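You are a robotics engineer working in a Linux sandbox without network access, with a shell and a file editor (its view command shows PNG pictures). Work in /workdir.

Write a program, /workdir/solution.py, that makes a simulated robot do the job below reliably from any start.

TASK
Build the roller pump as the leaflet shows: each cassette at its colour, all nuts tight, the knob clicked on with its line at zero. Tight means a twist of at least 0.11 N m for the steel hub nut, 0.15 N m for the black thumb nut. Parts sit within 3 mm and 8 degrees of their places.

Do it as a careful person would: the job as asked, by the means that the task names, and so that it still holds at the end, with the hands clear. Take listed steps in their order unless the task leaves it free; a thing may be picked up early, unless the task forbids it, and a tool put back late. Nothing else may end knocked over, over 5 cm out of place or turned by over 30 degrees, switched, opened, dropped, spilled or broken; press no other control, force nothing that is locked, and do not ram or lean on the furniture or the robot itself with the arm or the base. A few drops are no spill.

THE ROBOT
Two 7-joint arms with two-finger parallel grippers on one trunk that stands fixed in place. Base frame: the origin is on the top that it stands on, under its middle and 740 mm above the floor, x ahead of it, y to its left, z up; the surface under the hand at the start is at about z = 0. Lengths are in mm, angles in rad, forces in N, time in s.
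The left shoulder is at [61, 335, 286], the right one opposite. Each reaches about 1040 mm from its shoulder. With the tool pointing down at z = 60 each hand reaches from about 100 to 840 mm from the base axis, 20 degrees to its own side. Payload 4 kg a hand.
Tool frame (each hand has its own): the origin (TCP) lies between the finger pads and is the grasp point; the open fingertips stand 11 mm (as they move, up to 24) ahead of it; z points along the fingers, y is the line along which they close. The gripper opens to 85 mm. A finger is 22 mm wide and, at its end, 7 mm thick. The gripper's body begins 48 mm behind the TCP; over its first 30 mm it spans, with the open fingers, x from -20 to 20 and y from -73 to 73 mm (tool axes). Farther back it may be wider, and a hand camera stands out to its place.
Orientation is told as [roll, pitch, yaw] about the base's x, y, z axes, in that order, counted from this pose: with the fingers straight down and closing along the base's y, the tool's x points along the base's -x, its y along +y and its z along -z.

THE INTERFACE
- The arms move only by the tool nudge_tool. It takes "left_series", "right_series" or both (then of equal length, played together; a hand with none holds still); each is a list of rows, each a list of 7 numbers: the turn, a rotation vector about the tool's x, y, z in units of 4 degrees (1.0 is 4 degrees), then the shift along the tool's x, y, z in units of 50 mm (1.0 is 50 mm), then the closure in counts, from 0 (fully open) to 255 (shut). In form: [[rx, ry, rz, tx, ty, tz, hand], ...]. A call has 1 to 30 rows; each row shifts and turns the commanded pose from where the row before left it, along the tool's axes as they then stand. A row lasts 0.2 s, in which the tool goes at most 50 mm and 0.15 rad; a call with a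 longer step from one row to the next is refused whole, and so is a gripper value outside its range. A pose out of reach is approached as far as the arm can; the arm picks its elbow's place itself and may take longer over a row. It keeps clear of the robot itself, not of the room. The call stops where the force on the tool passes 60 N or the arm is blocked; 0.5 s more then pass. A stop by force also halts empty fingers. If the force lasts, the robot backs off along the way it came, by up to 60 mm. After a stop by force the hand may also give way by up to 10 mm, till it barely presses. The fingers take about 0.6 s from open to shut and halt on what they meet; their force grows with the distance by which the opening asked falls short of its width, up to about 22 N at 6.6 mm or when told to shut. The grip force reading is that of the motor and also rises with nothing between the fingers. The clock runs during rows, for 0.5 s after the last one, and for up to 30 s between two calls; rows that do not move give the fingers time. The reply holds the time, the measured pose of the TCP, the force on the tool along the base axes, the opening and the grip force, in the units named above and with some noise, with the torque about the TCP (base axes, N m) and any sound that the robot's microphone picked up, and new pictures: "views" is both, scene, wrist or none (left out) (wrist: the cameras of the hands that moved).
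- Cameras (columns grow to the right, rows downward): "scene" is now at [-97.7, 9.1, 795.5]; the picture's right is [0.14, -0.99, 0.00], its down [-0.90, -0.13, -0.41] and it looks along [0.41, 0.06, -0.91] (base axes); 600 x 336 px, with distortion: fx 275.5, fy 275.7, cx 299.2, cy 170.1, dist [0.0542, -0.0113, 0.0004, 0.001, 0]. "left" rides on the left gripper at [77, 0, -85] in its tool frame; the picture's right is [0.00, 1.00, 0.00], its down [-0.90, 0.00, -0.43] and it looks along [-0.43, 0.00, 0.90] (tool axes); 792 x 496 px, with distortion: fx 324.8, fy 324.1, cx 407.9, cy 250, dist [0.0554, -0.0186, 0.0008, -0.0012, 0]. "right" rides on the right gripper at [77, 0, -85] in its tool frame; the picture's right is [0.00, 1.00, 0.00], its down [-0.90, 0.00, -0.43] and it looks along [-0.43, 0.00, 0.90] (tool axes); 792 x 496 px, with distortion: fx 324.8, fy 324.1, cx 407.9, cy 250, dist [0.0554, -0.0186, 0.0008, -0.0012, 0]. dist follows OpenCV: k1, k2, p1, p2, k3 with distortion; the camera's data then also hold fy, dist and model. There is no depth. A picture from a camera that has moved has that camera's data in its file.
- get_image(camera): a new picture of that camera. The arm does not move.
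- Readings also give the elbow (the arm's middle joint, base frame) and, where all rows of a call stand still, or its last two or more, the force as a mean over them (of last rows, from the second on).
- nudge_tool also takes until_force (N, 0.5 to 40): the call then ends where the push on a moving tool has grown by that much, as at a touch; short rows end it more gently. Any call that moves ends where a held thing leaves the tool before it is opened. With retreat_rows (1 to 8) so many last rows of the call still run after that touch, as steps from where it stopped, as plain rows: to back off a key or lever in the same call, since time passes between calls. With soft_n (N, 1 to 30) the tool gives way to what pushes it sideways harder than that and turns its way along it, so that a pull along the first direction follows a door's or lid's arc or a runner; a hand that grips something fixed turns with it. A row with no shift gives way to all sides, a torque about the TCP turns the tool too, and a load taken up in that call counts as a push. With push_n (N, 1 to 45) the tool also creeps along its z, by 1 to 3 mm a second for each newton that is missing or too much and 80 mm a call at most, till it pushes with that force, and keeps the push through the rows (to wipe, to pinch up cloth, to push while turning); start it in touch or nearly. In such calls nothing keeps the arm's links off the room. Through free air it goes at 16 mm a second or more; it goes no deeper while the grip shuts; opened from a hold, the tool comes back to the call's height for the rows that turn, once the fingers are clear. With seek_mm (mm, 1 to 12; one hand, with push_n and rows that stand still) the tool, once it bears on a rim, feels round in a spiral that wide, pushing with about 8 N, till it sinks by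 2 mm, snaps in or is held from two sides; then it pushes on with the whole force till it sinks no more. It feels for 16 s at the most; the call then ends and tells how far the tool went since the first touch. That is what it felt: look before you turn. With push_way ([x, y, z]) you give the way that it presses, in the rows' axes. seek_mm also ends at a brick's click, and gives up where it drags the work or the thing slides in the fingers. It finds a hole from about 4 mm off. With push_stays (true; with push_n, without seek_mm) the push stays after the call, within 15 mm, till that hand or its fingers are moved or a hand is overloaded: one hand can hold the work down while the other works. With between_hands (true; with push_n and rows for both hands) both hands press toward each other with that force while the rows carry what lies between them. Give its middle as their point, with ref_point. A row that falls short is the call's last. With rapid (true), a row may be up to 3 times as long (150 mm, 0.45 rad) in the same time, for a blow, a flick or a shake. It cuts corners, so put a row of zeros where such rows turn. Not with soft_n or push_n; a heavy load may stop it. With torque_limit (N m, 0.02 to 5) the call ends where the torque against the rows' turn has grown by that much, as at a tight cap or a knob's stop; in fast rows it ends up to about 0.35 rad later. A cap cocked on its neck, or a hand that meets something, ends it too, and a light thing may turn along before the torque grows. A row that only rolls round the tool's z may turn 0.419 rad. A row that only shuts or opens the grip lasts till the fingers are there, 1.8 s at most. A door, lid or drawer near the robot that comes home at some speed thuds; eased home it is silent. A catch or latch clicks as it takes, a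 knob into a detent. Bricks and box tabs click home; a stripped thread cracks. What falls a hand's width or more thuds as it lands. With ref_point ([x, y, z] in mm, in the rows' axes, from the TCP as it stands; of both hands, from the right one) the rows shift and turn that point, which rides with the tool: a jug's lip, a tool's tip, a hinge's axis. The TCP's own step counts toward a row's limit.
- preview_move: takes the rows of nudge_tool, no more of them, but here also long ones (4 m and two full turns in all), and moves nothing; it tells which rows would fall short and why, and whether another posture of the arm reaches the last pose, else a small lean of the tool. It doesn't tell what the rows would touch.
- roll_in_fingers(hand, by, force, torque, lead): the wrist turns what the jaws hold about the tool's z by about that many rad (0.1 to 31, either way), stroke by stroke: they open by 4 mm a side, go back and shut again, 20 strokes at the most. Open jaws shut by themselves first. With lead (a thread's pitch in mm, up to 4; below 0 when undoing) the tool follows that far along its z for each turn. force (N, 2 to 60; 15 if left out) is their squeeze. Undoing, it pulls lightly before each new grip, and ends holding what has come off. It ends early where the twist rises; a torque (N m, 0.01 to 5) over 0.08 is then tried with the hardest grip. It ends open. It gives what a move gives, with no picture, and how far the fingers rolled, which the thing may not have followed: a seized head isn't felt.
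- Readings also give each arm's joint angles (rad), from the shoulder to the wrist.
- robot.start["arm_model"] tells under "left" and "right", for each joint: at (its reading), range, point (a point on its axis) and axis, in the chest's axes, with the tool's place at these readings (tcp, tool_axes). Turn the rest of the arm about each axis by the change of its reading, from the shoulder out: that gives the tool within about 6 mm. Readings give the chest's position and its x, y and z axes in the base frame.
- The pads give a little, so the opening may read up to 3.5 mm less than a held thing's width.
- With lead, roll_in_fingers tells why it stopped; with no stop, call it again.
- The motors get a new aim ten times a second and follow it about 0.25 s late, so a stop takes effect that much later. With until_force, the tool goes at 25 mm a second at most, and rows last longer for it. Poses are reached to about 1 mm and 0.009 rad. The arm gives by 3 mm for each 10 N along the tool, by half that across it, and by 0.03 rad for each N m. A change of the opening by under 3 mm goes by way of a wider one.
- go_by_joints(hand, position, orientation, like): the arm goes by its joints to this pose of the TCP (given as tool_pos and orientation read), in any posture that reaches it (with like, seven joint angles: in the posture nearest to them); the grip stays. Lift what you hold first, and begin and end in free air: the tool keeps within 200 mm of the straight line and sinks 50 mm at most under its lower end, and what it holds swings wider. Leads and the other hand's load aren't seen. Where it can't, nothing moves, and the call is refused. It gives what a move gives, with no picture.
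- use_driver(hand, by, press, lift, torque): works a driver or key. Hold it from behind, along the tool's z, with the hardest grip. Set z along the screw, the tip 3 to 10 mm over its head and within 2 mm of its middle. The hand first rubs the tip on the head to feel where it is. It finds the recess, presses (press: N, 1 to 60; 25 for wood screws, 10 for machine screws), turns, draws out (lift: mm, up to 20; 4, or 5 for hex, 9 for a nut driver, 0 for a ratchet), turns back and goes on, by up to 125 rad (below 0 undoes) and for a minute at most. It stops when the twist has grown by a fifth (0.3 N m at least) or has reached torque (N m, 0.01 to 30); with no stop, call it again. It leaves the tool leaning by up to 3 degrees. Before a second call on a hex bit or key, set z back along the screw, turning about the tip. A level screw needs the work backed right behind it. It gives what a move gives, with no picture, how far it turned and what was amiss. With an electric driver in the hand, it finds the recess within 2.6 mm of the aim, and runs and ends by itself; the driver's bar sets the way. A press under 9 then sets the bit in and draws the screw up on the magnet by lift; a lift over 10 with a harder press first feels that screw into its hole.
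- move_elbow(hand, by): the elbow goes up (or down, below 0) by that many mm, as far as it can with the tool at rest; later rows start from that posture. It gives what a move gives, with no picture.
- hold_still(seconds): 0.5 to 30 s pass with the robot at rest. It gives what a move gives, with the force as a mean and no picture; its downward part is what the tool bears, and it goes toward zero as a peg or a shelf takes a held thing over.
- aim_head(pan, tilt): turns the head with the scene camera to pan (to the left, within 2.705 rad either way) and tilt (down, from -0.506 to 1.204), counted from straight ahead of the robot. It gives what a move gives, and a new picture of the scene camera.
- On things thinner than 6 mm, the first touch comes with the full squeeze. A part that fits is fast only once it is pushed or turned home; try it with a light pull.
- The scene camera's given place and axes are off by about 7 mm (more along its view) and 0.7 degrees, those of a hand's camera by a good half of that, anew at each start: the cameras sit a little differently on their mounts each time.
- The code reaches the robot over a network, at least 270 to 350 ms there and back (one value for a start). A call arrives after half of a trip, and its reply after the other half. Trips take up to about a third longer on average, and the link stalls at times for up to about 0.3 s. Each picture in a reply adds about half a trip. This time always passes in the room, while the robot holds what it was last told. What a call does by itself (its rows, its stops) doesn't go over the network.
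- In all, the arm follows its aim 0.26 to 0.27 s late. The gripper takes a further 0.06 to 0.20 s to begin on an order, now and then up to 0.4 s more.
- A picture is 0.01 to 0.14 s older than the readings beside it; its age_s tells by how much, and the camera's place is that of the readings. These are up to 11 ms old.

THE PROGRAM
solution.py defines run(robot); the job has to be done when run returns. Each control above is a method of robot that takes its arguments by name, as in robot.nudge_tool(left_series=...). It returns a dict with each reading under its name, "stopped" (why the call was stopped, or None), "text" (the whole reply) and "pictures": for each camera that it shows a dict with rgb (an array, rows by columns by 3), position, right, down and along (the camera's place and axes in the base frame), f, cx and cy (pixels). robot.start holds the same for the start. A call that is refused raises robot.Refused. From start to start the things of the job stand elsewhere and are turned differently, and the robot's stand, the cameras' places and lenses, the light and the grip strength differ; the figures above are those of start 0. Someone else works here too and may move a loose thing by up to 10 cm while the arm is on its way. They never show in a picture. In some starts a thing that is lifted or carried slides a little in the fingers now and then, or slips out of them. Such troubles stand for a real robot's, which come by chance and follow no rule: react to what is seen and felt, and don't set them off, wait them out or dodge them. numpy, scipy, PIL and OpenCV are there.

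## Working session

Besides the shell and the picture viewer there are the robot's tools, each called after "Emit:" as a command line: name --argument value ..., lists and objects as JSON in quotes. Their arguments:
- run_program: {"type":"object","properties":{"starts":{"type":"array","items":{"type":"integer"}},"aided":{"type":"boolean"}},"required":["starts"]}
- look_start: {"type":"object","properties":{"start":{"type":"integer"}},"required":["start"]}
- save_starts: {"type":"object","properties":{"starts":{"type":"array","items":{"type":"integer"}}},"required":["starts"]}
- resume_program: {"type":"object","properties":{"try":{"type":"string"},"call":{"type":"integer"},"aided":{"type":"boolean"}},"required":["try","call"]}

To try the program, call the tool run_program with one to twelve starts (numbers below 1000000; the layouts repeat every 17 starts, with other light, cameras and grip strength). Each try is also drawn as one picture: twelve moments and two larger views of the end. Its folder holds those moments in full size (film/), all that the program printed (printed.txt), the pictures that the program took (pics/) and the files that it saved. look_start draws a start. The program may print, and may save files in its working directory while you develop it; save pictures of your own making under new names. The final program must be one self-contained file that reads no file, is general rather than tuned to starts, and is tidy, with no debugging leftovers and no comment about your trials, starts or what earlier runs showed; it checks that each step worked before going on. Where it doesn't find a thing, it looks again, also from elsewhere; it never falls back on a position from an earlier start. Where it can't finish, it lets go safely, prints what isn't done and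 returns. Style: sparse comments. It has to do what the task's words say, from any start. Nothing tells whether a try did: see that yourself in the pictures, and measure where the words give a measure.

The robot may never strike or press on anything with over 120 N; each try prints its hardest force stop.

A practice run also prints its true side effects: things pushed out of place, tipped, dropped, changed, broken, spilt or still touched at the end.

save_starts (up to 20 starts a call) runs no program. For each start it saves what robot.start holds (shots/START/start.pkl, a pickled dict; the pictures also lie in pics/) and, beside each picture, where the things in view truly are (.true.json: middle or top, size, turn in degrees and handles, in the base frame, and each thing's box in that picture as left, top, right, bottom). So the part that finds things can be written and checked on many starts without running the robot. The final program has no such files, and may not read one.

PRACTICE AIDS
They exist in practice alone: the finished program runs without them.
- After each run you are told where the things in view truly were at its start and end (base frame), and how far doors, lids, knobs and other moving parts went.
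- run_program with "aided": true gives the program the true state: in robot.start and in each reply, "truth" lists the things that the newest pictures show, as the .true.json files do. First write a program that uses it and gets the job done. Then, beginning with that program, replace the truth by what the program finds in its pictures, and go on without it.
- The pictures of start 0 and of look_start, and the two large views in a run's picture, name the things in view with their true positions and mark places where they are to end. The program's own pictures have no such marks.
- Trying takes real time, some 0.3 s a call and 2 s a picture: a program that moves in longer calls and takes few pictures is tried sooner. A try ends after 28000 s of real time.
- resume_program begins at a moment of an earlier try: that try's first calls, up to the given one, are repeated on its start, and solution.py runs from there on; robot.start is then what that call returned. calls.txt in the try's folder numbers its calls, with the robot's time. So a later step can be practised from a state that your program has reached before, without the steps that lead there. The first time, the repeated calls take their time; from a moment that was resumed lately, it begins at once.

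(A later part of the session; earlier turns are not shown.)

```bash
cd /workdir/dev; cat p4_search.py p5_plan.py
```

```text
# ---------------------------------------------------------------- finding things

WORK_AREA = (310, -70), (390, 630)


def fit_level(views, outline, pose, screens=(), spread=3.0, reaches=(5, 3, 2, 1.5)):
    """Shifts and turns a level pose until the outline lies on the edges; also gives the share that does."""
    def moved(x):
        return Pose(pose.pos + [x[0], x[1], 0], about_z(x[2]) @ pose.axes)

    def unscreened(eye):
        edges = outline(eye)
        return edges[~hidden(pose.out(eye), pose.out(edges[:, :3]), screens)]

    x, share = fit_outline(views, unscreened, lambda x, view: view.eye.inverse() * moved(x),
                           np.zeros(3), [spread, spread, spread / 30], reaches)
    return moved(x), share


def fit_held(view, kind, held, spread, reaches=(5, 3, 2, 1.5, 1.5)):
    """The same for a pose in the tool frame: shifts, a swing between the pads, a turn about its own axis."""
    def moved(x):
        return Pose(held.pos + x[:3], turn([0, x[3], 0]) @ held.axes @ about_z(x[4]))
    x, share = fit_outline([view], kind.outline, lambda x, view: view.camera.mount.inverse() * moved(x),
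                           np.zeros(5), spread, reaches)
    return moved(x), share


class Load:
    """A part between the fingers, and its pose in the tool frame."""
    FREE = [3, 1, 3, 0.1, 0.05]

    def __init__(self, part, view):
        self.kind, self.width = part.kind, view.width
        self.pose = fit_held(view, self.kind, view.tool.inverse() * part.pose, [1.5, 1.5, 0.1, 0.002, 0.05])[0]
        self.shown, share = fit_held(view, self.kind, self.pose, self.FREE)
        dbg('held', self.pose.pos, self.shown.pos - self.pose.pos, share)  #D

    def follow(self, view):
        """Takes account of a slide in the fingers; tells whether there was one."""
        now, share = fit_held(view, self.kind, self.shown, self.FREE)
        if share < 0.9:
            swings = [Pose(self.shown.pos + [0, 0, z], turn([0, swing, 0]) @ self.shown.axes)
                      for z in range(-6, 13, 3) for swing in np.radians(range(-24, 25, 6))]
            shifts = np.arange(-12, 12.1, 0.5)[:, None] * view.tool.axes[:, 0]
            guess = match([view], self.kind.outline, [view.tool * pose for pose in swings], (), shifts)[1]
            other, better = fit_held(view, self.kind, view.tool.inverse() * guess, self.FREE)
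            if better > share + 0.08:
                now, share = other, better
        slide = now * self.shown.inverse()
        dbg('in hand', now.pos - self.shown.pos, np.degrees(turn_of(slide.axes)), share)  #D
        if share < 0.45:
            raise Trouble(f'the {self.kind.name} does not show well in the fingers')
        if norm(now.pos - self.shown.pos) < 0.75 and norm(turn_of(slide.axes)) < 0.03:
            return False
        self.pose, self.shown = slide * self.pose, now
        return True


def level_grid(middle, half, cell):
    xs, ys = (m + cell * np.arange(-np.ceil(h / cell), np.ceil(h / cell) + 1) for m, h in zip(middle, half))
    return np.stack(np.meshgrid(xs, ys, [0.0], indexing='ij'), -1)[:, :, 0]


class Chart:
    """A patch of the table as a grid, and how well each view sees its cells."""
    CELL = 2.5

    def __init__(self, views, screens, middle, half):
        self.views, self.screens = views, screens
        self.grid = level_grid(middle, half, self.CELL)
        coarse = self.grid[::2, ::2] + 10 * UP
        self.weights = []
        for view in views:
            away = np.linalg.norm(coarse - view.eye.pos, axis=-1)
            shown = view.shows(coarse, screens) & (away < 720)
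            weight = (shown * np.minimum(1, (380 / away) ** 3)).astype(np.float32)
            self.weights.append(cv2.resize(weight, self.grid.shape[1::-1]))
        self.seen = sum(self.weights)

    def tints(self, z):
        for view, weight in zip(self.views, self.weights):
            if weight.any():
                yield view.sample(view.project(self.grid + z * UP), view.tint), weight

    def spots(self, kind):
        """The places that have most of a part's colour, the best first."""
        like = 0 * self.seen
        for tint, weight in self.tints(kind.face_z + kind.rest):
            like += weight * likeness(tint, kind.colour, kind.spread) / (self.seen + 0.03)
        radius, score = kind.face_radius, 0 * self.seen
        half = 1.5 * radius + 9 + kind.face_length
        for yaw in np.arange(0, np.pi, 0.15) if kind.face_length else [0]:
            x, y, _ = np.moveaxis(level_grid((0, 0), (half, half), self.CELL) @ about_z(yaw), -1, 0)
            away = np.hypot(np.maximum(np.abs(x) - kind.face_length, 0), y)
            face, around = away <= radius, (away > radius + 3) & (away <= 1.5 * radius + 9)
            score = np.maximum(score, cv2.filter2D(like, -1, face / face.sum() - 0.8 * around / around.sum()))
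        while score.max() > 0.08:
            spot = self.grid[np.unravel_index(score.argmax(), score.shape)]
            yield spot
            score[np.linalg.norm(self.grid - spot, axis=-1) < 1.2 * radius + 5] = 0


def match(views, outline, poses, screens=(), shifts=np.zeros((1, 3))):
    """How well an outline lies on edges at the best of these poses and shifts, and that pose."""
    best = -1.0, None
    for pose in poses:
        total, count = np.zeros(len(shifts)), 8
        for view in views:
            edges = outline(pose.into(view.eye.pos))[::2]
            edges = edges[view.shows(pose.out(edges[:, :3]), screens)]
            if len(edges):
                uv, normal = edge_pixels(view, view.eye.inverse() * pose, edges)
                middle = pose.out(edges[:, :3].mean(0))
                ridges = view.sample(uv + (view.project(middle + shifts) - view.project(middle))[:, None], view.ridges)
                nx, ny = normal.T
                total += ridges[..., 0] @ (nx * nx - ny * ny) + ridges[..., 1] @ (2 * nx * ny)
                count += len(edges)
        if total.max() / count > best[0]:
            best = total.max() / count, Pose(pose.pos + shifts[total.argmax()], pose.axes)
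    return best


def locate(views, kind, guess, screens, reach):
    """A part's pose near a guess, how well its edges match, and how well its colour does."""
    screens = [box for box in screens if any(hidden(v.eye.pos, guess.pos + CORNERS * (kind.radius + reach), [box]).any()
                                             for v in views)]
    pixel = min(norm(view.eye.pos - guess.pos) for view in views) / views[0].lens[0, 0]
    turns = wrap(np.arange(0, kind.period or 0.01, np.radians(7.5 if pixel > 1 else 5)), kind.period or TAU)
    poses = [Pose(guess.pos, about_z(t) @ guess.axes) for t in turns]
    pose = match(views, kind.outline, poses, screens, level_grid((0, 0), (reach, reach), 1.3 * pixel).reshape(-1, 3))[1]
    pose = fit_level(views, kind.outline, pose, screens, reaches=(3, 2, 1.5))[0]
    face = pose.out(kind.face)
    tints = [view.sample(view.project(face), view.tint)[view.shows(face, screens)] for view in views]
    colours = [likeness(np.median(t, 0), kind.colour, kind.spread) for t in tints if len(t) > 4]
    return pose, match(views, kind.outline, [pose], screens)[0], max(colours, default=0.0)


def search(chart, kind, count):
    """Poses of the parts of a kind that show at the best spots of their colour."""
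    for spot in islice(chart.spots(kind), count):
        guess = Pose(spot + kind.rest * UP)
        worth = [view.shows(guess.out(kind.top), chart.screens).mean() ** 2 / norm(view.eye.pos - spot)
                 for view in chart.views]
        views = [chart.views[i] for i in np.argsort(worth)[::-1][:3] if worth[i] > 0.4 * max(worth)]
        if views:
            pose, edges, colour = locate(views, kind, guess, chart.screens, 0.6 * kind.face_radius)
            dbg('  spot', kind.name, pose.pos, np.degrees(pose.yaw), edges, colour)  #D
            if edges > kind.sure and colour > 0.3:
                yield pose


def deck_marks(view, kind):
    """Middles of the patches of a cassette's colour that have the size of the drive's marks."""
    mask = (likeness(view.tint, kind.colour, 1.5 * np.array(kind.spread)) * view.clear > 0.25).astype(np.uint8)
    found = []
    for contour in cv2.findContours(mask, cv2.RETR_EXTERNAL, cv2.CHAIN_APPROX_NONE)[0]:
        middle, sides, _ = cv2.minAreaRect(view.on_level(contour, DECK)[:, :2].astype(np.float32))
        if 3 < min(sides) < 12 and 14 < max(sides) < 27:
            found.append(middle)
    return np.reshape(found, (-1, 2))


def find_drive(views):
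    """The drive's rough pose from three or four of its marks in one view, or None."""
    best = 2.4, None
    for view in views:
        blue, orange = deck_marks(view, BLUE), deck_marks(view, ORANGE)
        for b, o, x in ((b, o, x) for b in blue for o in orange for x, _ in MARKS[::2]):
            pose = Pose.level(*(b + o) / 2, DECK, np.arctan2(o[0] - b[0], b[1] - o[1])) * Pose([-x, 0, 0])
            misses = [np.linalg.norm((blue if m[1] > 0 else orange) - pose.out([*m, 0])[:2], axis=1).min() for m in MARKS]
            score = np.exp(-(np.array(misses) / 7) ** 2).sum()
            best = max(best, (score, pose), key=lambda option: option[0])
    return best[1]


def find_leaflet(chart):
    """The leaflet's pose from the patch of table that its foot takes, or None."""
    free = 0 * chart.seen
    for tint, weight in chart.tints(0):
        table = likeness(tint, 0, [0.5, 0.04, 0.04]).astype(np.float32)
        free = np.maximum(free, cv2.blur(table, (3, 3)) * (weight > 0.1))
    free = ((free - 0.45) * (chart.seen > 0.1)).astype(np.float32)[::2, ::2]
    cells = level_grid((0, 0), (270, 270), 2 * chart.CELL)
    best = 0.3, None
    for yaw in np.radians(np.arange(-60, 61, 1.5)):
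        x, y, _ = np.moveaxis(np.abs(cells @ about_z(yaw) - [30, 0, 0]), -1, 0)
        ahead = (cells @ about_z(yaw))[..., 0] < 30
        inside, around = (x < 30) & (y < 210), (x < np.where(ahead, 55, 30)) & (y < 250)
        ends = around & (y >= 210)
        front = around & ~inside & ~ends
        kernel = 0.6 * front / front.sum() + 0.4 * ends / ends.sum() - inside / inside.sum()
        score = cv2.filter2D(free, -1, kernel.astype(np.float32), borderType=cv2.BORDER_CONSTANT)
        i, j = np.unravel_index(score.argmax(), score.shape)
        best = max(best, (score[i, j], Pose(chart.grid[2 * i, 2 * j], about_z(yaw))), key=lambda option: option[0])
    dbg('leaflet score', best[0])  #D
    return best[1]

# ---------------------------------------------------------------- planning

HOVER = 105.0
SPREAD = 13.0
RELEASE = 6.0
LEANS = np.radians([12, -12, 24, -24, 36, -36, 48, -48])


class Bench:
    """What is where, and which poses and ways are free."""

    def __init__(self, arms):
        self.arms = arms
        self.steps = leaflet_steps()
        self.seats = sum(self.steps, [])
        self.loose = []
        self.drive = self.leaflet = self.rest = None
        self.rotor_turn = 0.0

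    def other(self, arm):
        return self.arms[arm is self.arms[0]]

    def missing(self, kind):
        """How many parts of a kind are neither on the drive nor known on the table."""
        return sum(s.kind is kind and not s.filled for s in self.seats) - sum(p.kind is kind for p in self.loose)

    def take_stock(self, views):
        """Adds the missing parts that the views show; tells whether all are known now."""
        chart = Chart(views, self.screens(), *WORK_AREA)
        for kind in filter(self.missing, KINDS):
            for pose in search(chart, kind, 14):
                if all(np.linalg.norm(p.pose.out(p.kind.body)[:, :2] - pose.pos[:2], axis=1).min() > 6 for p in self.loose):
                    self.loose.append(Part(kind, pose))
                    if kind is GUARD and not self.rest:
                        self.rest = pose.raised(-GUARD.rest)
                if not self.missing(kind):
                    break
        return not any(map(self.missing, KINDS))

    def place_of(self, seat):
        turned = self.rotor_turn if seat.kind in (ROTOR, ROLLER, PLATE) else 0.0
        return self.drive * Pose.level(0, 0, 0, turned) * seat.pose

    def obstacles(self, arm, without=None):
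        """Points on everything that this arm must keep off, but for one part."""
        points = [TRUNK_BODY, arm.column, self.other(arm).column, self.other(arm).parked_links]
        fixed = [(self.drive, DRIVE_BODY), (self.leaflet, LEAFLET_BODY) if self.leaflet else (Pose([0, 0, 0]), UNSEEN_BODY)]
        if not (without and without.kind is GUARD):
            fixed.append((self.rest, REST_BODY))
        points += [pose.out(body) for pose, body in fixed if pose]
        points += [part.pose.out(part.kind.body) for part in self.loose if part is not without]
        points += [self.place_of(seat).out(seat.kind.body) for seat in self.seats if seat.filled]
        return np.vstack(points)

    def screens(self):
        """Boxes round the big things that can hide a part."""
        boxes = [(Pose([0, 0, 22]), [50, 50, 24]), (Pose([-10, 0, 105]), [92, 26, 20]),
                 (Pose([-35, 0, 370]), [40, 24, 330])]
        boxes += [(Pose([*arm.shoulder[:2], 170]) * Pose.level(0, 0, 0, yaw), [47, 28, 175])
                  for arm in self.arms for yaw in (0, TAU / 6, TAU / 3)]
        if self.drive:
            boxes.append((self.drive * Pose([-17, 0, -30]), [76, 81, 31]))
        if self.leaflet:
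            boxes += [(self.leaflet * Pose([80, 0, 131], turn([0, np.pi / 6, 0])), [6, 213, 158]),
                      (self.leaflet * Pose([98, 0, 10]), [100, 213, 14])]
        return boxes

    def mounted_screens(self):
        bounds = [(self.place_of(seat), seat.kind.body) for seat in self.seats if seat.filled and seat.kind is not GUARD]
        boxes = [(place, body[np.abs(body[:, 1]) <= 28]) for place, body in bounds]
        return [(place * Pose((body.min(0) + body.max(0)) / 2), np.ptp(body, axis=0) / 2) for place, body in boxes]

    def blind(self, arm, part, tool):
        """The share of the part's top that the camera cannot see from this pose."""
        eye = (tool * arm.camera.mount).pos
        return hidden(eye, part.pose.out(part.kind.top), self.screens()).mean()

    def room(self, arm, tool, width, spread, points):
        """How well the hand fits at a pose and on its way there; below 0 it does not."""
        twist = arm.twist(tool)
        margins = [min(arm.spare_reach(tool), arm.spare_reach(tool.backed(HOVER))) / 2,
                   (np.pi - 0.5 - abs(twist - np.pi)) * 25]
        points = points[np.linalg.norm(points[:, :2] - tool.pos[:2], axis=1) < 420]
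        for back, opening in ((0, width + spread), (0, width), (45, width + spread), (HOVER, width + spread)):
            if min(margins) < 0:
                break
            margins.append(clearance(tool.backed(back), opening, points) - 2)
        return min(*margins, 15) - 0.2 * abs(twist - np.pi) * (min(margins) > 1)

    def grasps(self, part, grips, leans):
        """Ways to take a part, as (room, arm, grip, the tool in the part's frame)."""
        ways = []
        for arm in self.arms:
            points = self.obstacles(arm, part)
            for grip in grips:
                for tool in (grip.tool(turned, lean) for turned in grip.turns for lean in leans):
                    goal = part.pose * tool
                    room = self.room(arm, goal, grip.width, SPREAD, points)
                    if room >= 0:
                        blind = sum(self.blind(arm, part, goal.backed(back)) for back in (20, HOVER))
                        ways.append((room - 4 * blind, arm, grip, tool))
        return sorted(ways, key=lambda way: -way[0])

    def best_turn(self, arm, seat, width, tool):
        """The room at a seat, and the part's turn there that gives the most."""
        points, place = self.obstacles(arm), self.place_of(seat)
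        turns = np.arange(0, TAU - 0.01, seat.kind.period or TAU / 24)
        if not seat.kind.period:
            turns = turns - yaw_and_lean(tool.axes)[0]
        rooms = [self.room(arm, place * Pose.level(0, 0, 0, t) * tool, width, RELEASE, points) for t in turns]
        return max(rooms), turns[np.argmax(rooms)]

    def plans(self, part, seat):
        """Upright grasps with which the part can also be put on its seat, the best first."""
        found, known = [], {}
        for room, arm, grip, tool in self.grasps(part, part.kind.grips[:1], [0.0]):
            key = arm.name, round(yaw_and_lean(tool.axes)[0] % part.kind.period, 2) if part.kind.period else 0
            if key not in known:
                known[key] = self.best_turn(arm, seat, grip.width, tool)[0]
            if known[key] >= 0:
                away = norm(part.pose.pos - arm.shoulder)
                found.append((min(room, 10) + min(known[key], 6) + 0.1 * room - away / 150, arm, grip, tool))
        return sorted(found, key=lambda way: -way[0])

    def free_spot(self, arm, part, width, tool):
        """The nearest pose where a part held so can be set down and taken again upright, or None."""
        points = self.obstacles(arm, part)
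        low = points[points[:, 2] < 200, :2]
        spots = [np.array([x, y + self.drive.pos[1]]) for x in range(150, 500, 25) for y in range(-450, 451, 25)]
        for spot in sorted(spots, key=lambda s: norm(s - part.pose.pos[:2])):
            if np.linalg.norm(low - spot, axis=1).min() < part.kind.radius + 45:
                continue
            if not 275 < min(norm(spot - a.shoulder[:2]) for a in self.arms) < 600:
                continue
            for turned in np.radians([0, 30, -30, 60, -60, 90, -90, 135, -135, 180]):
                pose = Pose.level(*spot, 0, part.pose.yaw + turned)
                if self.room(arm, pose * tool, width, SPREAD, points) > 7:
                    return pose
        return None

    def route(self, arm, goal):
        """Stops of a free way to goal."""
        points, start = self.obstacles(arm), arm.pose
        load = arm.load.kind.radius if arm.load else 0.0
        width = arm.width
        need = min(22, *(clearance(pose, width, points, load) - 3 for pose in (start, goal)))

        def lifted(pose, z):
            return pose.raised(max(0.0, z - pose.pos[2]))

        ways = [[goal]] + [[lifted(start, z), lifted(goal, z), goal] for z in (195, 260, 350)]
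        for z in (195, 350):
            for azimuth in range(-100, 101, 25):
                for radius in (230, 320, 420):
                    via = arm.at(azimuth, radius, z, np.degrees(arm.twist(start) + arm.twist(goal)) / 2)
                    ways.append([lifted(start, z), via, lifted(goal, z), goal])
        best = -np.inf, None
        for way in sorted(ways, key=lambda w: sum(norm(a.pos - b.pos) for a, b in zip([start] + w, w))):
            way = [b for a, b in zip([start] + way, way) if norm(a.pos - b.pos) > 1 or b is goal]
            least = np.inf
            for pose in arm.track(way, step=30):
                least = min(least, clearance(pose, width, points, load) - need, arm.spare_reach(pose) + 6)
                if least <= best[0]:
                    break
            if least >= 0:
                return way
            if least > best[0]:
                best = least, way
        if best[0] + need < 4:
            raise Trouble(f'no free way for the {arm.name} hand')
        return best[1]
```

```bash
cd /workdir/dev; cat p6_job.py dev_truth.py dev_tail.py x3.py data.py
```

```text
# ---------------------------------------------------------------- the job

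# Places to look from, for the left and the right hand: azimuth, radius and twist.
LOOKOUTS = ([(-10, 420, 30), (-60, 270, 180), (0, 290, 180)],
            [(-10, 400, 30), (-45, 290, 180), (10, 290, 180), (60, 270, 180)])
MORE_LOOKOUTS = ([(-40, 330, 100), (-40, 330, 260), (-80, 230, 110), (35, 300, 180)],
                 [(40, 330, 260), (40, 330, 100), (80, 230, 250), (-30, 330, 260), (-80, 280, 180)])
TRIES = 8


class Job:
    def __init__(self, robot):
        self.robot = robot
        self.arms = [Arm(robot, 'left'), Arm(robot, 'right')]
        self.bench = Bench(self.arms)
        self.last_arm, self.last_view = self.arms[0], None

    def build(self):
        self.persist(self.survey)
        checkpoint(self, 'surveyed')  #D
        for step in self.bench.steps:
            while not all(seat.filled for seat in step):
                self.persist(lambda: self.mount(step))
                checkpoint(self, 'seat %d' % (sum(s.filled for s in self.bench.seats) - 1))  #D

    def persist(self, action):
        for left in reversed(range(TRIES)):
            try:
                return action()
            except (Trouble, self.robot.Refused) as trouble:
                print(f'Trouble: {trouble}')
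                report(self)  #D
                self.recover()
                if not left:
                    raise

    def recover(self):
        """Gets the hand that worked last clear of things, and sets down what it still holds."""
        arm = self.last_arm
        arm.play(arm.still(2))
        if arm.load and arm.width < 5:
            arm.load = None
        if not arm.load:
            arm.jaws(arm.width + RELEASE)
        rise = max(0.0, 150 - arm.pose.pos[2], 60 * (arm.pose.pos[2] < 190))
        if rise:
            arm.play(arm.rows(arm.track([arm.pose.raised(rise) if arm.load else arm.pose.backed(rise)], 20)))
        if arm.load:
            try:
                self.set_down(arm)
            except Trouble as trouble:
                print(f'Trouble: {trouble}')
                arm.load = None if arm.width < 5 else arm.load

    # Moving and looking

    def go(self, arm, goal):
        self.park(self.bench.other(arm))
        self.last_arm = arm
        arm.move(*self.bench.route(arm, goal), step=35 if arm.load else 45)
        arm.lift_elbow()

    def park(self, arm):
        if norm(arm.pose.pos - arm.parking.pos) > 15:
            self.last_arm = arm
            arm.aim_jaws(85)
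            arm.move(*self.bench.route(arm, arm.parking))
            arm.lift_elbow()

    def can_reach(self, arm, goal):
        self.park(self.bench.other(arm))
        try:
            return arm.can_follow([*self.bench.route(arm, goal.backed(HOVER)), goal])
        except Trouble:
            return False

    def lookouts(self, table):
        return [(arm, arm.at(azimuth, radius, 315, twist))
                for arm, rows in zip(self.arms, table) for azimuth, radius, twist in rows]

    def look_from(self, places):
        for arm, pose in places:
            try:
                arm.aim_jaws(85)
                self.go(arm, pose)
            except Trouble as trouble:
                print(f'Trouble: {trouble}')
                continue
            yield arm.look()

    def survey(self):
        bench = self.bench
        for arm in self.arms:
            if arm.pose.pos[2] < 315:
                arm.move(arm.pose.raised(325 - arm.pose.pos[2]))
        views = list(self.look_from(self.lookouts(LOOKOUTS)))
        for view in chain(views[-1:], self.look_from(self.lookouts(MORE_LOOKOUTS))):
            views += [view] * (view not in views)
            bench.leaflet, bench.drive = None, find_drive(views)
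            bench.leaflet = bench.drive and find_leaflet(Chart(views, bench.screens(), *WORK_AREA))
            if bench.leaflet:
                break
        else:
            raise Trouble('the drive or the leaflet is not in sight')
        for arm in self.arms[::-1]:
            views += self.calibrate(arm, [view for view in views if view.camera is arm.camera])
        rough, bench.leaflet = bench.leaflet, None
        bench.leaflet = find_leaflet(Chart(views, bench.screens(), *WORK_AREA)) or rough
        if not bench.take_stock(views):
            self.look_again(views, self.lookouts(MORE_LOOKOUTS))

    def calibrate(self, arm, far_views):
        """Finds the camera's error on its mount from the drive's marks, seen from three sides."""
        bench, views = self.bench, []
        middle = Pose(bench.drive.out([-2, 0, 0]), attitude(0))
        for twist in np.radians([250, 160, 70]):
            axes = attitude(arm.azimuth(middle) - twist)
            self.go(arm, Pose(middle.pos - axes @ [-40, 0, 92], axes))
            views.append(arm.look())

        def pose_in(x, view):
            return (view.tool * camera_mount(x[:6])).inverse() * bench.drive * Pose.level(x[6], x[7], 0, x[8])

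        x, spread = np.zeros(9), [6] * 3 + [0.02] * 3 + [5, 5, 0.03]
        for some, reaches in ((views, [24, 16, 14, 8, 4, 2, 2]), (views + far_views, [5, 3, 2, 2])):
            x, share = fit_outline(some, lambda eye: MARK_OUTLINE, pose_in, x, spread, reaches)
            dbg('calibrated', arm.name, x, share)  #D
            if share < 0.5:
                raise Trouble(f'the {arm.name} camera does not show the drive where it was')
        arm.camera.mount = camera_mount(x[:6])
        bench.drive = bench.drive * Pose.level(x[6], x[7], 0, x[8])
        return views

    def look_again(self, views, places):
        for view in self.look_from(places):
            views.append(view)
            if self.bench.take_stock(views):
                return

    def find_missing(self):
        """Looks for lost parts, first round the place where the hand lost them."""
        bench, arm = self.bench, self.last_arm
        views = [arm.look()]
        if bench.take_stock(views):
            return
        below = Pose([*arm.pose.pos[:2], 240], attitude(0))
        near = [Pose(below.pos, attitude(arm.azimuth(below) - twist)) for twist in np.radians([180, 270, 90])]
        near = [pose * Pose([20, 0, 0]) for pose in near]
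        points = bench.obstacles(arm)
        places = [(arm, pose) for pose in near if arm.spare_reach(pose) > 0 and clearance(pose, 85, points) > 20]
        for table in (LOOKOUTS, MORE_LOOKOUTS):
            places += sorted(self.lookouts(table), key=lambda place: place[0] is not arm)
        self.look_again(views, places)

    # Taking and setting down

    def sight(self, arm, part, close):
        """Corrects the pose of a part on the table by a new picture."""
        view, screens, kind = arm.look(), self.bench.screens(), part.kind
        if self.bench.blind(arm, part, view.tool) > 0.5:
            return
        if close:
            pose, share = fit_level([view], kind.outline, part.pose, screens)
            there = share > 0.5
            dbg('close', pose.pos - part.pose.pos, np.degrees(pose.yaw - part.pose.yaw), share)  #D
        else:
            pose, edges, colour = locate([view], kind, part.pose, screens, 6)
            there = edges > 0.85 * kind.sure and colour > 0.1
            dbg('sight', pose.pos - part.pose.pos, np.degrees(pose.yaw - part.pose.yaw), edges, colour)  #D
        if not there:
            self.bench.loose.remove(part)
            raise Trouble(f'the {kind.name} is not where it was')
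        change, part.pose = part.pose.inverse() * pose, pose
        if norm(change.pos) > 5 or abs(change.yaw) > 0.2:
            raise Trouble(f'the {kind.name} has been moved')

    def pick(self, arm, part, grip, tool):
        kind = part.kind
        arm.aim_jaws(grip.width + SPREAD)
        self.go(arm, (part.pose * tool).backed(HOVER))
        self.sight(arm, part, close=False)
        arm.move((part.pose * tool).backed((kind.height - grip.tips + 9) / -tool.axes[2, 2]))
        self.sight(arm, part, close=True)
        goal = part.pose * tool
        if arm.feel(goal, 6, step=5):
            raise Trouble(f'the fingers met something at the {kind.name}')
        arm.settle(goal, 0.8, 2)
        arm.jaws(0)
        view = arm.look()
        dbg('shut', arm.width, arm.pose.into(goal.pos), arm.force)  #D
        if abs(arm.width - grip.width) > 3.5:
            arm.jaws(grip.width + SPREAD)
            raise Trouble(f'the {kind.name} was not gripped')
        arm.load = Load(part, view)
        self.bench.loose.remove(part)
        arm.move(arm.pose.raised(12), arm.pose.raised(12).backed(HOVER - 12), step=25)

    def set_down(self, arm):
        load = arm.load
        part = Part(load.kind, arm.pose * load.pose)
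        spot = self.bench.free_spot(arm, part, load.width, load.pose.inverse())
        if not spot:
            raise Trouble(f'no free place for the {load.kind.name}')
        self.go(arm, (spot * load.pose.inverse()).raised(15).backed(60))
        arm.move((spot * load.pose.inverse()).raised(25))
        try:
            load.follow(arm.look())
        except Trouble as trouble:
            print(f'Trouble: {trouble}')
        goal = spot * load.pose.inverse()
        arm.move(goal.raised(10))
        arm.feel(goal.raised(-6), 3, step=2)
        dbg('set down', spot.pos, arm.pose.pos - goal.pos, arm.force)  #D
        part.pose = Pose.level(*(arm.pose * load.pose).pos[:2], 0, spot.yaw)
        arm.jaws(load.width + SPREAD)
        arm.load = None
        self.bench.loose.append(part)
        arm.move(arm.pose.backed(HOVER))

    def bring_out(self, part):
        """Takes a part with a leaning hand and sets it down where an upright one can take it."""
        def cost(way):
            room, arm, grip, tool = way
            return (6 * norm(yaw_and_lean(tool.axes)[1]) - room + 3 * (grip is not part.kind.grips[0])
                    + norm(part.pose.pos - arm.shoulder) / 150)

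        for _, arm, grip, tool in sorted(self.bench.grasps(part, part.kind.grips, [0.0, *LEANS]), key=cost)[:25]:
            if self.bench.free_spot(arm, part, grip.width, tool) and self.can_reach(arm, part.pose * tool):
                dbg('bring out', part.kind.name, part.pose.pos, arm.name, _, grip.width, np.degrees(yaw_and_lean((part.pose * tool).axes)[1]), np.degrees(arm.twist(part.pose * tool)))  #D
                self.pick(arm, part, grip, tool)
                self.set_down(arm)
                return True
        return False

    def fetch(self, step):
        """Takes a part for one of a step's open seats; gives the hand and the seat."""
        bench = self.bench
        seats = {seat.kind: seat for seat in step[::-1] if not seat.filled}
        if any(map(bench.missing, KINDS)):
            self.find_missing()
        for _ in range(3):
            parts = [part for part in bench.loose if part.kind in seats]
            if not parts:
                raise Trouble(f'no {next(iter(seats)).name} is in sight')
            options = [(plan, part) for part in parts for plan in bench.plans(part, seats[part.kind])[:3]]
            for (_, arm, grip, tool), part in sorted(options, key=lambda option: -option[0][0]):
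                if self.can_reach(arm, part.pose * tool):
                    dbg('plan', part.kind.name, part.pose.pos, arm.name, _, np.degrees(arm.twist(part.pose * tool)))  #D
                    self.pick(arm, part, grip, tool)
                    return arm, seats[part.kind]
            beside = [p for p in bench.loose if p not in parts and norm(p.pose.pos - parts[0].pose.pos) < 100]
            if not any(map(self.bring_out, parts + beside)):
                break
        raise Trouble(f'no hand can take the {parts[0].kind.name}')

    # Fitting

    def find_seats(self, view):
        """Corrects the poses of the drive and its rotor by a picture."""
        bench = self.bench
        pose, share = fit_level([view], lambda eye: MARK_OUTLINE, bench.drive, bench.mounted_screens(), 1.5)
        dbg('drive', (bench.drive.inverse() * pose).pos, np.degrees(pose.yaw), share)  #D
        if share > 0.3:
            bench.drive = pose
        rotor, rollers, plate = bench.steps[:3]
        if rotor[0].filled and not plate[0].filled:
            place = bench.place_of(rotor[0])
            turned, share = fit_outline([view], lambda eye: filled_rotor_outline(eye, [s.filled for s in rollers]),
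                                        lambda x, v: v.eye.inverse() * place * Pose.level(x[0], x[1], 0, x[2]),
                                        np.zeros(3), [0.7, 0.7, 0.05], (4, 3, 2, 1.5))
            dbg('rotor', turned[:2], np.degrees(bench.rotor_turn + turned[2]), share)  #D
            if share > 0.4:
                bench.rotor_turn += turned[2]

    def seat_goal(self, arm, seat):
        """The tool's pose with its load on the seat."""
        bench, tool = self.bench, arm.load.pose.inverse()
        room, turned = bench.best_turn(arm, seat, arm.load.width, tool)
        if room < -1.5:
            raise Trouble(f'the {seat.kind.name} cannot be fitted as it is held')
        return lambda: bench.place_of(seat) * Pose.level(0, 0, 0, turned) * arm.load.pose.inverse()

    def line_up(self, arm, seat, goal):
        """Brings the load to rest just over its post."""
        for _ in range(4):
            arm.move(goal().raised(seat.entry + 12))
            arm.move(goal().raised(seat.entry + 3))
            arm.settle(goal().raised(seat.entry + 3))
            if not arm.load.follow(arm.look()):
                return
            arm.move(arm.pose.raised(10))
        raise Trouble(f'the {seat.kind.name} keeps sliding in the fingers')

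    def push_home(self, arm, seat, goal):
        """Lowers the load over its post; tells whether it came down on its seat."""
        def over():
            return arm.pose.pos[2] - goal.pos[2]

        if not arm.feel(goal.raised(3), 6, step=3):
            arm.feel(goal.raised(-4), 4, step=1)
        dbg('felt', arm.pose.pos - goal.pos, arm.force)  #D
        for options in ({}, {'seek_mm': 3}, {'seek_mm': 3}):
            if over() < 1.5:
                break
            arm.play(arm.still(2 if options else 8), push_n=9, **options)
            dbg('pushed', options, arm.pose.pos - goal.pos, arm.force)  #D
        return over() < 1.5

    def screw_on(self, arm, seat, goal):
        """Starts a nut on its thread and turns it until the twist rises."""
        arm.feel(goal.raised(seat.entry - 5), 4, step=1.5)
        dbg('felt', arm.pose.pos - goal.pos, arm.force)  #D
        post, start = self.bench.place_of(seat), arm.pose
        arm.play(arm.rows([post * Pose.level(0, 0, 0, -0.14 * k) * post.inverse() * start for k in range(1, 13)]), push_n=4)
        dbg('started', arm.pose.pos - goal.pos, arm.force)  #D
        height = (arm.pose * arm.load.pose).pos[2]
        self.release(arm)
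        arm.settle(Pose([*post.pos[:2], height], about_z(yaw_and_lean(arm.pose.axes)[0])) * seat.kind.grips[0].tool(0), 0.6, 3)
        nominal = (post * seat.kind.grips[0].tool(0)).pos[2]
        for _ in range(ROLLS):
            arm.note(self.robot.roll_in_fingers(hand=arm.name, by=TURNS, force=15, torque=seat.torque, lead=1.0))
            arm.aim_jaws(arm.width)
            dbg('rolled', arm.pose.pos - post.pos, arm.pose.pos[2] - nominal, arm.force, arm.width)  #D
            if arm.reply['stopped']:
                break
        return QUICK or 'torque asked for' in (arm.reply['stopped'] or '')

    def click_on(self, arm, seat):
        """Presses on the knob with shut fingers unless it has been heard to catch."""
        def caught():
            return arm.heard.rfind('snap') > arm.heard.rfind('pop')

        top = self.bench.place_of(seat).pos + (KNOB.height + tip_reach(0)) * UP
        for force in (8, 14, 20):
            if caught():
                break
            arm.jaws(0)
            arm.move(Pose(top + 8 * UP, attitude(yaw_and_lean(arm.pose.axes)[0])))
            arm.feel(arm.pose.raised(-20), force, step=1)
            dbg('pressed', arm.pose.pos - top, arm.force, arm.heard)  #D
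            arm.move(arm.pose.raised(50))
        return caught()

    def release(self, arm):
        arm.jaws(arm.load.width + RELEASE + 2 * (arm.load.kind is not ROLLER))
        arm.load = None

    def mount(self, step):
        bench = self.bench
        arm, seat = self.fetch(step)
        kind, arm.heard = seat.kind, ''
        self.go(arm, self.seat_goal(arm, seat)().raised(max(seat.entry, POST_TOP - seat.pose.pos[2]) + 28))
        for _ in range(3):
            view = arm.look()
            arm.load.follow(view)
            self.find_seats(view)
            goal = self.seat_goal(arm, seat)
            self.line_up(arm, seat, goal)
            if (self.screw_on if seat.torque else self.push_home)(arm, seat, goal()) or not arm.load:
                break
            arm.move(goal().raised(seat.entry + 25), step=15)
        else:
            raise Trouble(f'the {kind.name} does not go on')
        if arm.load:
            arm.look()  #D
            self.release(arm)
        arm.move(arm.pose.raised(90))
        if kind is KNOB:
            dbg('knob', self.click_on(arm, seat), arm.heard)  #D
        place = bench.place_of(seat)
        view = arm.look()
        pose, edges, _ = locate([view], kind, place, [], 3)
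        dbg('seated', (place.inverse() * pose).pos, np.degrees((place.inverse() * pose).yaw), edges)  #D
        seat.filled = True

KIND_OF = {'pump rotor': ROTOR, 'pump roller': ROLLER, 'rotor plate': PLATE, 'blue hose cassette': BLUE,
           'orange hose cassette': ORANGE, 'pump guard': GUARD, 'steel hub nut': HUB_NUT,
           'black thumb nut': THUMB_NUT, 'speed knob': KNOB}


def truth_pose(t):
    n = t['name']
    P = Pose.level(*t['centre'][:2], t['foot_top_z'][0], np.radians(t['yaw']))
    if 'cassette' in n: return P * Pose([17, 0, 0])
    if n == 'speed knob': return P * Pose.level(0, 0, 0, np.pi / 2)
    if n == 'leaflet': return P * Pose.level(0, 0, 0, np.pi / 2) * Pose([-98, 0, 0])
    if n == 'pump drive': return P * Pose.level(0, 0, 0, np.pi / 2) * Pose([17.02, 0.05, DECK])
    return P


def fill_from_truth(bench, things):
    bench.loose = []
    for t in things:
        n = t['name']
        if n in KIND_OF: bench.loose.append(Part(KIND_OF[n], truth_pose(t)))
        elif n == 'leaflet': bench.leaflet = truth_pose(t)
        elif n == 'pump drive': bench.drive = truth_pose(t)
        elif n == 'guard rest': bench.rest = truth_pose(t)


import pickle, time, traceback
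np.set_printoptions(precision=2, suppress=True, linewidth=200)
LOG, STATE = [], dict(calls=0, t=0.0, tag='')
BY_NAME = {k.name: k for k in KINDS}
QUICK, ROLLS, TURNS = False, 5, 12.5


def dbg(*a):
    STATE['tag'] = str(a[0])
    print('[%d %.0f]' % (STATE['calls'], STATE['t']), *(('%.2f' % x) if isinstance(x, (float, np.floating)) else x for x in a), flush=True)


class Recorder:
    def __init__(self, robot):
        self._r, self.start, self.Refused = robot, robot.start, robot.Refused

    def __getattr__(self, name):
        def call(**kw):
            STATE['calls'] += 1
            r = getattr(self._r, name)(**kw)
            STATE['t'] = r.get('t', STATE['t'])
            odd = [l for l in r['text'].split('\n') if l and not l.startswith(('t:', 'left_', 'right_', 'chest', 'head', 'left joints', 'right joints', 'every row')) and 'picture' not in l[:30]]
            if odd: print('   <%d %s>' % (STATE['calls'], name), ' | '.join(odd)[:600], flush=True)
            keep = {k: v for k, v in r.items() if k != 'text'}
            if r.get('pictures'):
                keep['pictures'] = {h: {**p, 'rgb': cv2.imencode('.jpg', p['rgb'], [1, 97, cv2.IMWRITE_JPEG_SAMPLING_FACTOR, cv2.IMWRITE_JPEG_SAMPLING_FACTOR_444])[1]} for h, p in r['pictures'].items()}
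            LOG.append((STATE['calls'], name, kw, keep))
            return r
        return call


def pk(p): return None if p is None else (p.pos, p.axes)
def up(p): return None if p is None else Pose(*p)


def snapshot(job):
    b = job.bench
    return dict(calls=STATE['calls'], cams=[(pk(a.camera.mount), a.camera.biases, a.closure) for a in job.arms], drive=pk(b.drive),
                leaflet=pk(b.leaflet), rest=pk(b.rest), turn=b.rotor_turn, filled=[s.filled for s in b.seats],
                loose=[(p.kind.name, pk(p.pose)) for p in b.loose])


def restore(job, s):
    b = job.bench
    STATE['calls'] = s['calls']
    for a, (e, bi, c) in zip(job.arms, s['cams']):
        a.camera.mount, a.camera.biases, a.closure = up(e) if len(e) == 2 else camera_mount(e), bi, c
        a.camera.bias = turn(np.mean(bi, 0))
    b.drive, b.leaflet, b.rest, b.rotor_turn = up(s['drive']), up(s['leaflet']), up(s['rest']), s['turn']
    for seat, f in zip(b.seats, s['filled']): seat.filled = f
    b.loose = [Part(BY_NAME[n], up(p)) for n, p in s['loose']]


SNAPS = []


def checkpoint(job, name):
    SNAPS.append((name, snapshot(job)))
    dbg('CHECKPOINT', name)


def report(job):
    arm = job.last_arm
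    dbg('  at', arm.name, arm.pose.pos, np.degrees(yaw_and_lean(arm.pose.axes)[1]), arm.width, arm.force)


def run(robot):
    robot = Recorder(robot)
    try:
        experiment(robot)
    except Exception:
        traceback.print_exc()
        print(traceback.format_exc())
    print('cpu', time.process_time())
    pickle.dump((LOG, SNAPS), open('log.pkl', 'wb'))


def resume(robot, run, name):
    import glob
    snaps = dict(pickle.load(open(glob.glob('/workdir/runs/%s*/log.pkl' % run)[0], 'rb'))[1])
    job = Job.__new__(Job)
    if 'arm_model' not in robot.start:
        robot.start = {**robot.start, 'arm_model': pickle.load(open('/workdir/shots/0/start.pkl', 'rb'))['arm_model']}
    job.__init__(robot)
    restore(job, snaps[name])
    return job



def experiment(robot):
    global QUICK, ROLLS, TURNS
    QUICK, ROLLS, TURNS = True, 1, 4.0
    job = Job(robot)
    job.build()
    job.park(job.last_arm)
import pickle, glob, sys
def src(*names):
    return ''.join(open('/workdir/dev/'+n).read() for n in names)
def load(path):
    d=pickle.load(open(path+'/log.pkl','rb')); return d
def mont(ims,cols,scale,out='/tmp/a.png'):
    import cv2, numpy as np
    ims=[cv2.resize(np.ascontiguousarray(i),None,fx=scale,fy=scale,interpolation=cv2.INTER_AREA if scale<1 else cv2.INTER_CUBIC) for i in ims]
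    while len(ims)%cols: ims.append(np.zeros_like(ims[0]))
    cv2.imwrite(out,np.clip(np.vstack([np.hstack(ims[i:i+cols]) for i in range(0,len(ims),cols)]),0,255).astype(np.uint8)[:,:,::-1])

def dataset(n,G,calibrated=True):
    """views [(tag,hand,View)], truth, drive pose, start"""
    import pickle
    D=load('/workdir/runs/007_start%d'%n); C=pickle.load(open('/workdir/dev/calcache.pkl','rb'))[n]
    cams={h:G['Camera']() for h in ('left','right')}
    if calibrated:
        for h in cams: cams[h].mount=G['camera_mount'](C[h][0])
    return [(t,h,G['View'](r,h,cams[h])) for t,h,r in D[0]],D[1],G['Pose'].level(*C['left'][1],C['left'][2]),D[2]
STARTS=[1,2,4,6,7,8,9,10,12,13,14,16]
def draw(v,pts,col=(255,0,0),im=None,s=1):
    import cv2,numpy as np
    im=np.ascontiguousarray(v.rgb.astype(np.uint8)) if im is None else im
    for u in v.project(pts): cv2.circle(im,(int(round((u[0]+.5)*s-.5)),int(round((u[1]+.5)*s-.5))),1 if s==1 else 1,col,-1)
    return im

def log(run):
    import cv2
    L,S=pickle.load(open(glob.glob('/workdir/runs/%s*/log.pkl'%run)[0],'rb'))
    for n,name,kw,r in L:
        for h,p in (r.get('pictures') or {}).items():
            p['rgb']=cv2.imdecode(p['rgb'],1)
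    return L,S
def pics(L): return {n:(h,r) for n,name,kw,r in L for h in (r.get('pictures') or {})}
```

View /workdir/start0/pics/000_scene.png

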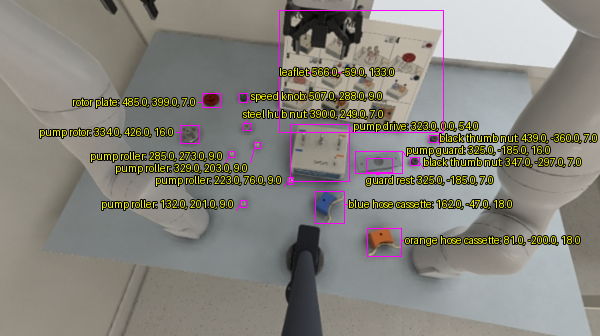

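```bash
cd /workdir/runs; ls 010_start114 010_start114/film | head -40; grep -v "  spot" 010_start114/printed.txt | sed -n 1,70p | cut -c1-220
```

```text
010_start114:
calls.txt
film
film.png
log.pkl
pics
printed.txt
solution.py

010_start114/film:
00_0s.png
01_31s.png
02_75s.png
03_111s.png
04_157s.png
05_197s.png
06_274s.png
07_345s.png
08_494s.png
09_613s.png
10_825s.png
11_876s.png
[18 50] leaflet score 0.81
   <24 move_elbow> right hand out of reach, approached as far as the arm can: row 1
[25 70] calibrated right [ 7.73 -2.23 -6.4  -0.    0.   -0.    5.03  5.74 -0.  ] 0.96
[25 70] calibrated right [ 7.76 -2.11 -6.48 -0.    0.    0.    5.04  5.73 -0.  ] 0.98
   <28 move_elbow> left hand out of reach, approached as far as the arm can: row 1
[33 92] calibrated left [-4.13  1.01  6.22 -0.    0.    0.01  0.05 -0.02 -0.  ] 1.00
[33 92] calibrated left [-4.04  0.78  6.13 -0.    0.    0.    0.06  0.02  0.  ] 1.00
[33 92] leaflet score 0.84
[33 92] CHECKPOINT surveyed
[34 92] plan rotor [526.37 220.13   0.  ] left 13.78 186.01
[36 114] sight [-0.15  0.08  0.  ] 0.06 0.61 0.98
[38 117] close [-0.39  0.    0.  ] 0.08 0.96
[42 124] shut 56.20 [-0.65  0.21  1.02] [-0.64  0.03  2.46]
[42 124] held [-0.32  0.01 22.32] [-0.26 -0.01  0.11] 0.92
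[45 131] in hand [ 0.05  0.05 -0.01] [-0.    0.08  0.15] 0.88
[45 131] drive [-0.05  0.03  0.  ] -0.01 0.77
[52 139] in hand [0.05 0.04 0.  ] [-0.    0.09  0.16] 0.88
   <54 nudge_tool> stopped in row 6 (left hand): the force on the tool changed by as much as was asked; the commanded pose now lies on the row's line, as far along as the tool got
[54 146] felt [0.25 0.01 0.28] [0.3 0.4 0.1]
[58 151] seated [ 0.17 -0.31  0.  ] -0.29 0.39
[58 151] CHECKPOINT seat 0
[59 151] plan roller [305.63 134.89   0.  ] left 10.45 186.53
[61 158] sight [-0.12  0.08  0.  ] -0.00 0.71 0.87
[63 161] close [0.01 0.24 0.  ] -0.00 0.88
[68 167] shut 14.30 [0.37 1.18 0.05] [0.1  0.18 0.09]
[68 167] held [ 0.17  0.3  29.28] [-0.36 -0.06  0.15] 0.77
[71 174] in hand [-7.32 -0.17  6.91] [-0.   -5.12  0.  ] 0.82
[71 174] drive [-0.03  0.35  0.  ] 0.00 0.95
[71 174] rotor [-0.32 -0.29] 0.52 0.73
[77 181] in hand [0.24 0.05 0.09] [-0.    1.52  0.  ] 0.84
   <78 nudge_tool> stopped in row 7 (left hand): the force on the tool changed by as much as was asked; the commanded pose now lies on the row's line, as far along as the tool got
[78 184] felt [ 1.04 -0.34 15.97] [-0.4  0.7  1. ]
[79 186] pushed {} [ 1.34 -0.64 15.67] [-0.23  0.91  8.09]
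   <80 nudge_tool> the left tool went since the first touch: [3.8, 1.1, -23.2] | stopped in row 2 (left hand): it sank and bears again, or is held from two sides; the commanded pose is now the measured one
[80 193] pushed {'seek_mm': 3} [ 4.94  0.66 -7.63] [-0.03  0.24  6.28]
[84 198] seated [3.45 1.8  0.  ] 0.00 0.17
[84 198] CHECKPOINT seat 1
[85 198] plan roller [319.97 255.91   0.  ] left 9.99 179.10
[87 205] sight [-0.17  0.12  0.  ] -0.00 0.72 0.85
[89 208] close [-0.18 -0.2   0.  ] 0.00 0.73
[93 213] shut 14.80 [0.27 0.11 0.06] [-0.17  0.3  -0.02]
[93 213] held [ 0.5   0.16 29.3 ] [-0.26 -0.08  0.7 ] 0.72
[96 220] in hand [-0.13 -0.02  0.01] [-0.  -0.2 -0. ] 0.85
[96 220] drive [ 0.07 -0.32  0.  ] 0.02 1.00
[96 220] rotor [-0.37  0.1 ] 0.03 0.57
[100 225] in hand [ 0.1   0.03 -0.27] [ 0.   -0.12  0.  ] 0.78
   <102 nudge_tool> stopped in row 7 (left hand): the force on the tool changed by as much as was asked; the commanded pose now lies on the row's line, as far along as the tool got
[102 230] felt [ 0.12 -0.55  0.5 ] [ 0.  -0.4  0.4]
[106 235] seated [-0.36 -0.07  0.  ] -0.00 0.57
[106 235] CHECKPOINT seat 2
[107 235] plan roller [299.39  83.7    0.  ] left 9.76 134.17
[109 241] sight [0.08 0.06 0.  ] -0.00 0.74 0.93
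[111 244] close [-0.23 -0.33  0.  ] -0.00 0.08
Trouble: the roller is not where it was
[111 244]   at left [297.7  85.8  50.9] [-0.11  0.12] 27.60 [ 0.31 -0.04 -0.03]
[116 249] plan roller [334.14 136.6    0.  ] left 9.82 189.79
[118 255] sight [0.33 0.26 0.  ] -0.00 0.70 0.87
[120 258] close [-0.14 -0.12  0.  ] -0.00 0.93
[124 263] shut 14.70 [0.   0.37 0.76] [-0.01 -0.15  0.4 ]
[124 263] held [-0.03  0.05 30.  ] [-0.28 -0.06  0.62] 0.70
[127 269] in hand [-0.14  0.06 -0.18] [ 0.   -1.46  0.  ] 0.82
[127 269] drive [ 0.02 -0.08  0.  ] 0.02 1.00
[127 269] rotor [-0.34  0.02] 0.31 0.75
[134 277] in hand [-0.01  0.05 -0.18] [ 0.   -0.83  0.  ] 0.76
   <136 nudge_tool> stopped in row 6 (left hand): the force on the tool changed by as much as was asked; the commanded pose now lies on the row's line, as far along as the tool got
[136 282] felt [-0.26 -0.24  0.3 ] [-0.1  0.1  0.7]
[140 288] seated [ 0.01 -0.31  0.  ] -0.00 0.54
[140 288] CHECKPOINT seat 3
[141 288] plan roller [335.64  86.91   0.  ] left 9.75 183.58
[143 292] sight [-0.22  0.03  0.  ] -0.00 0.75 0.90
```

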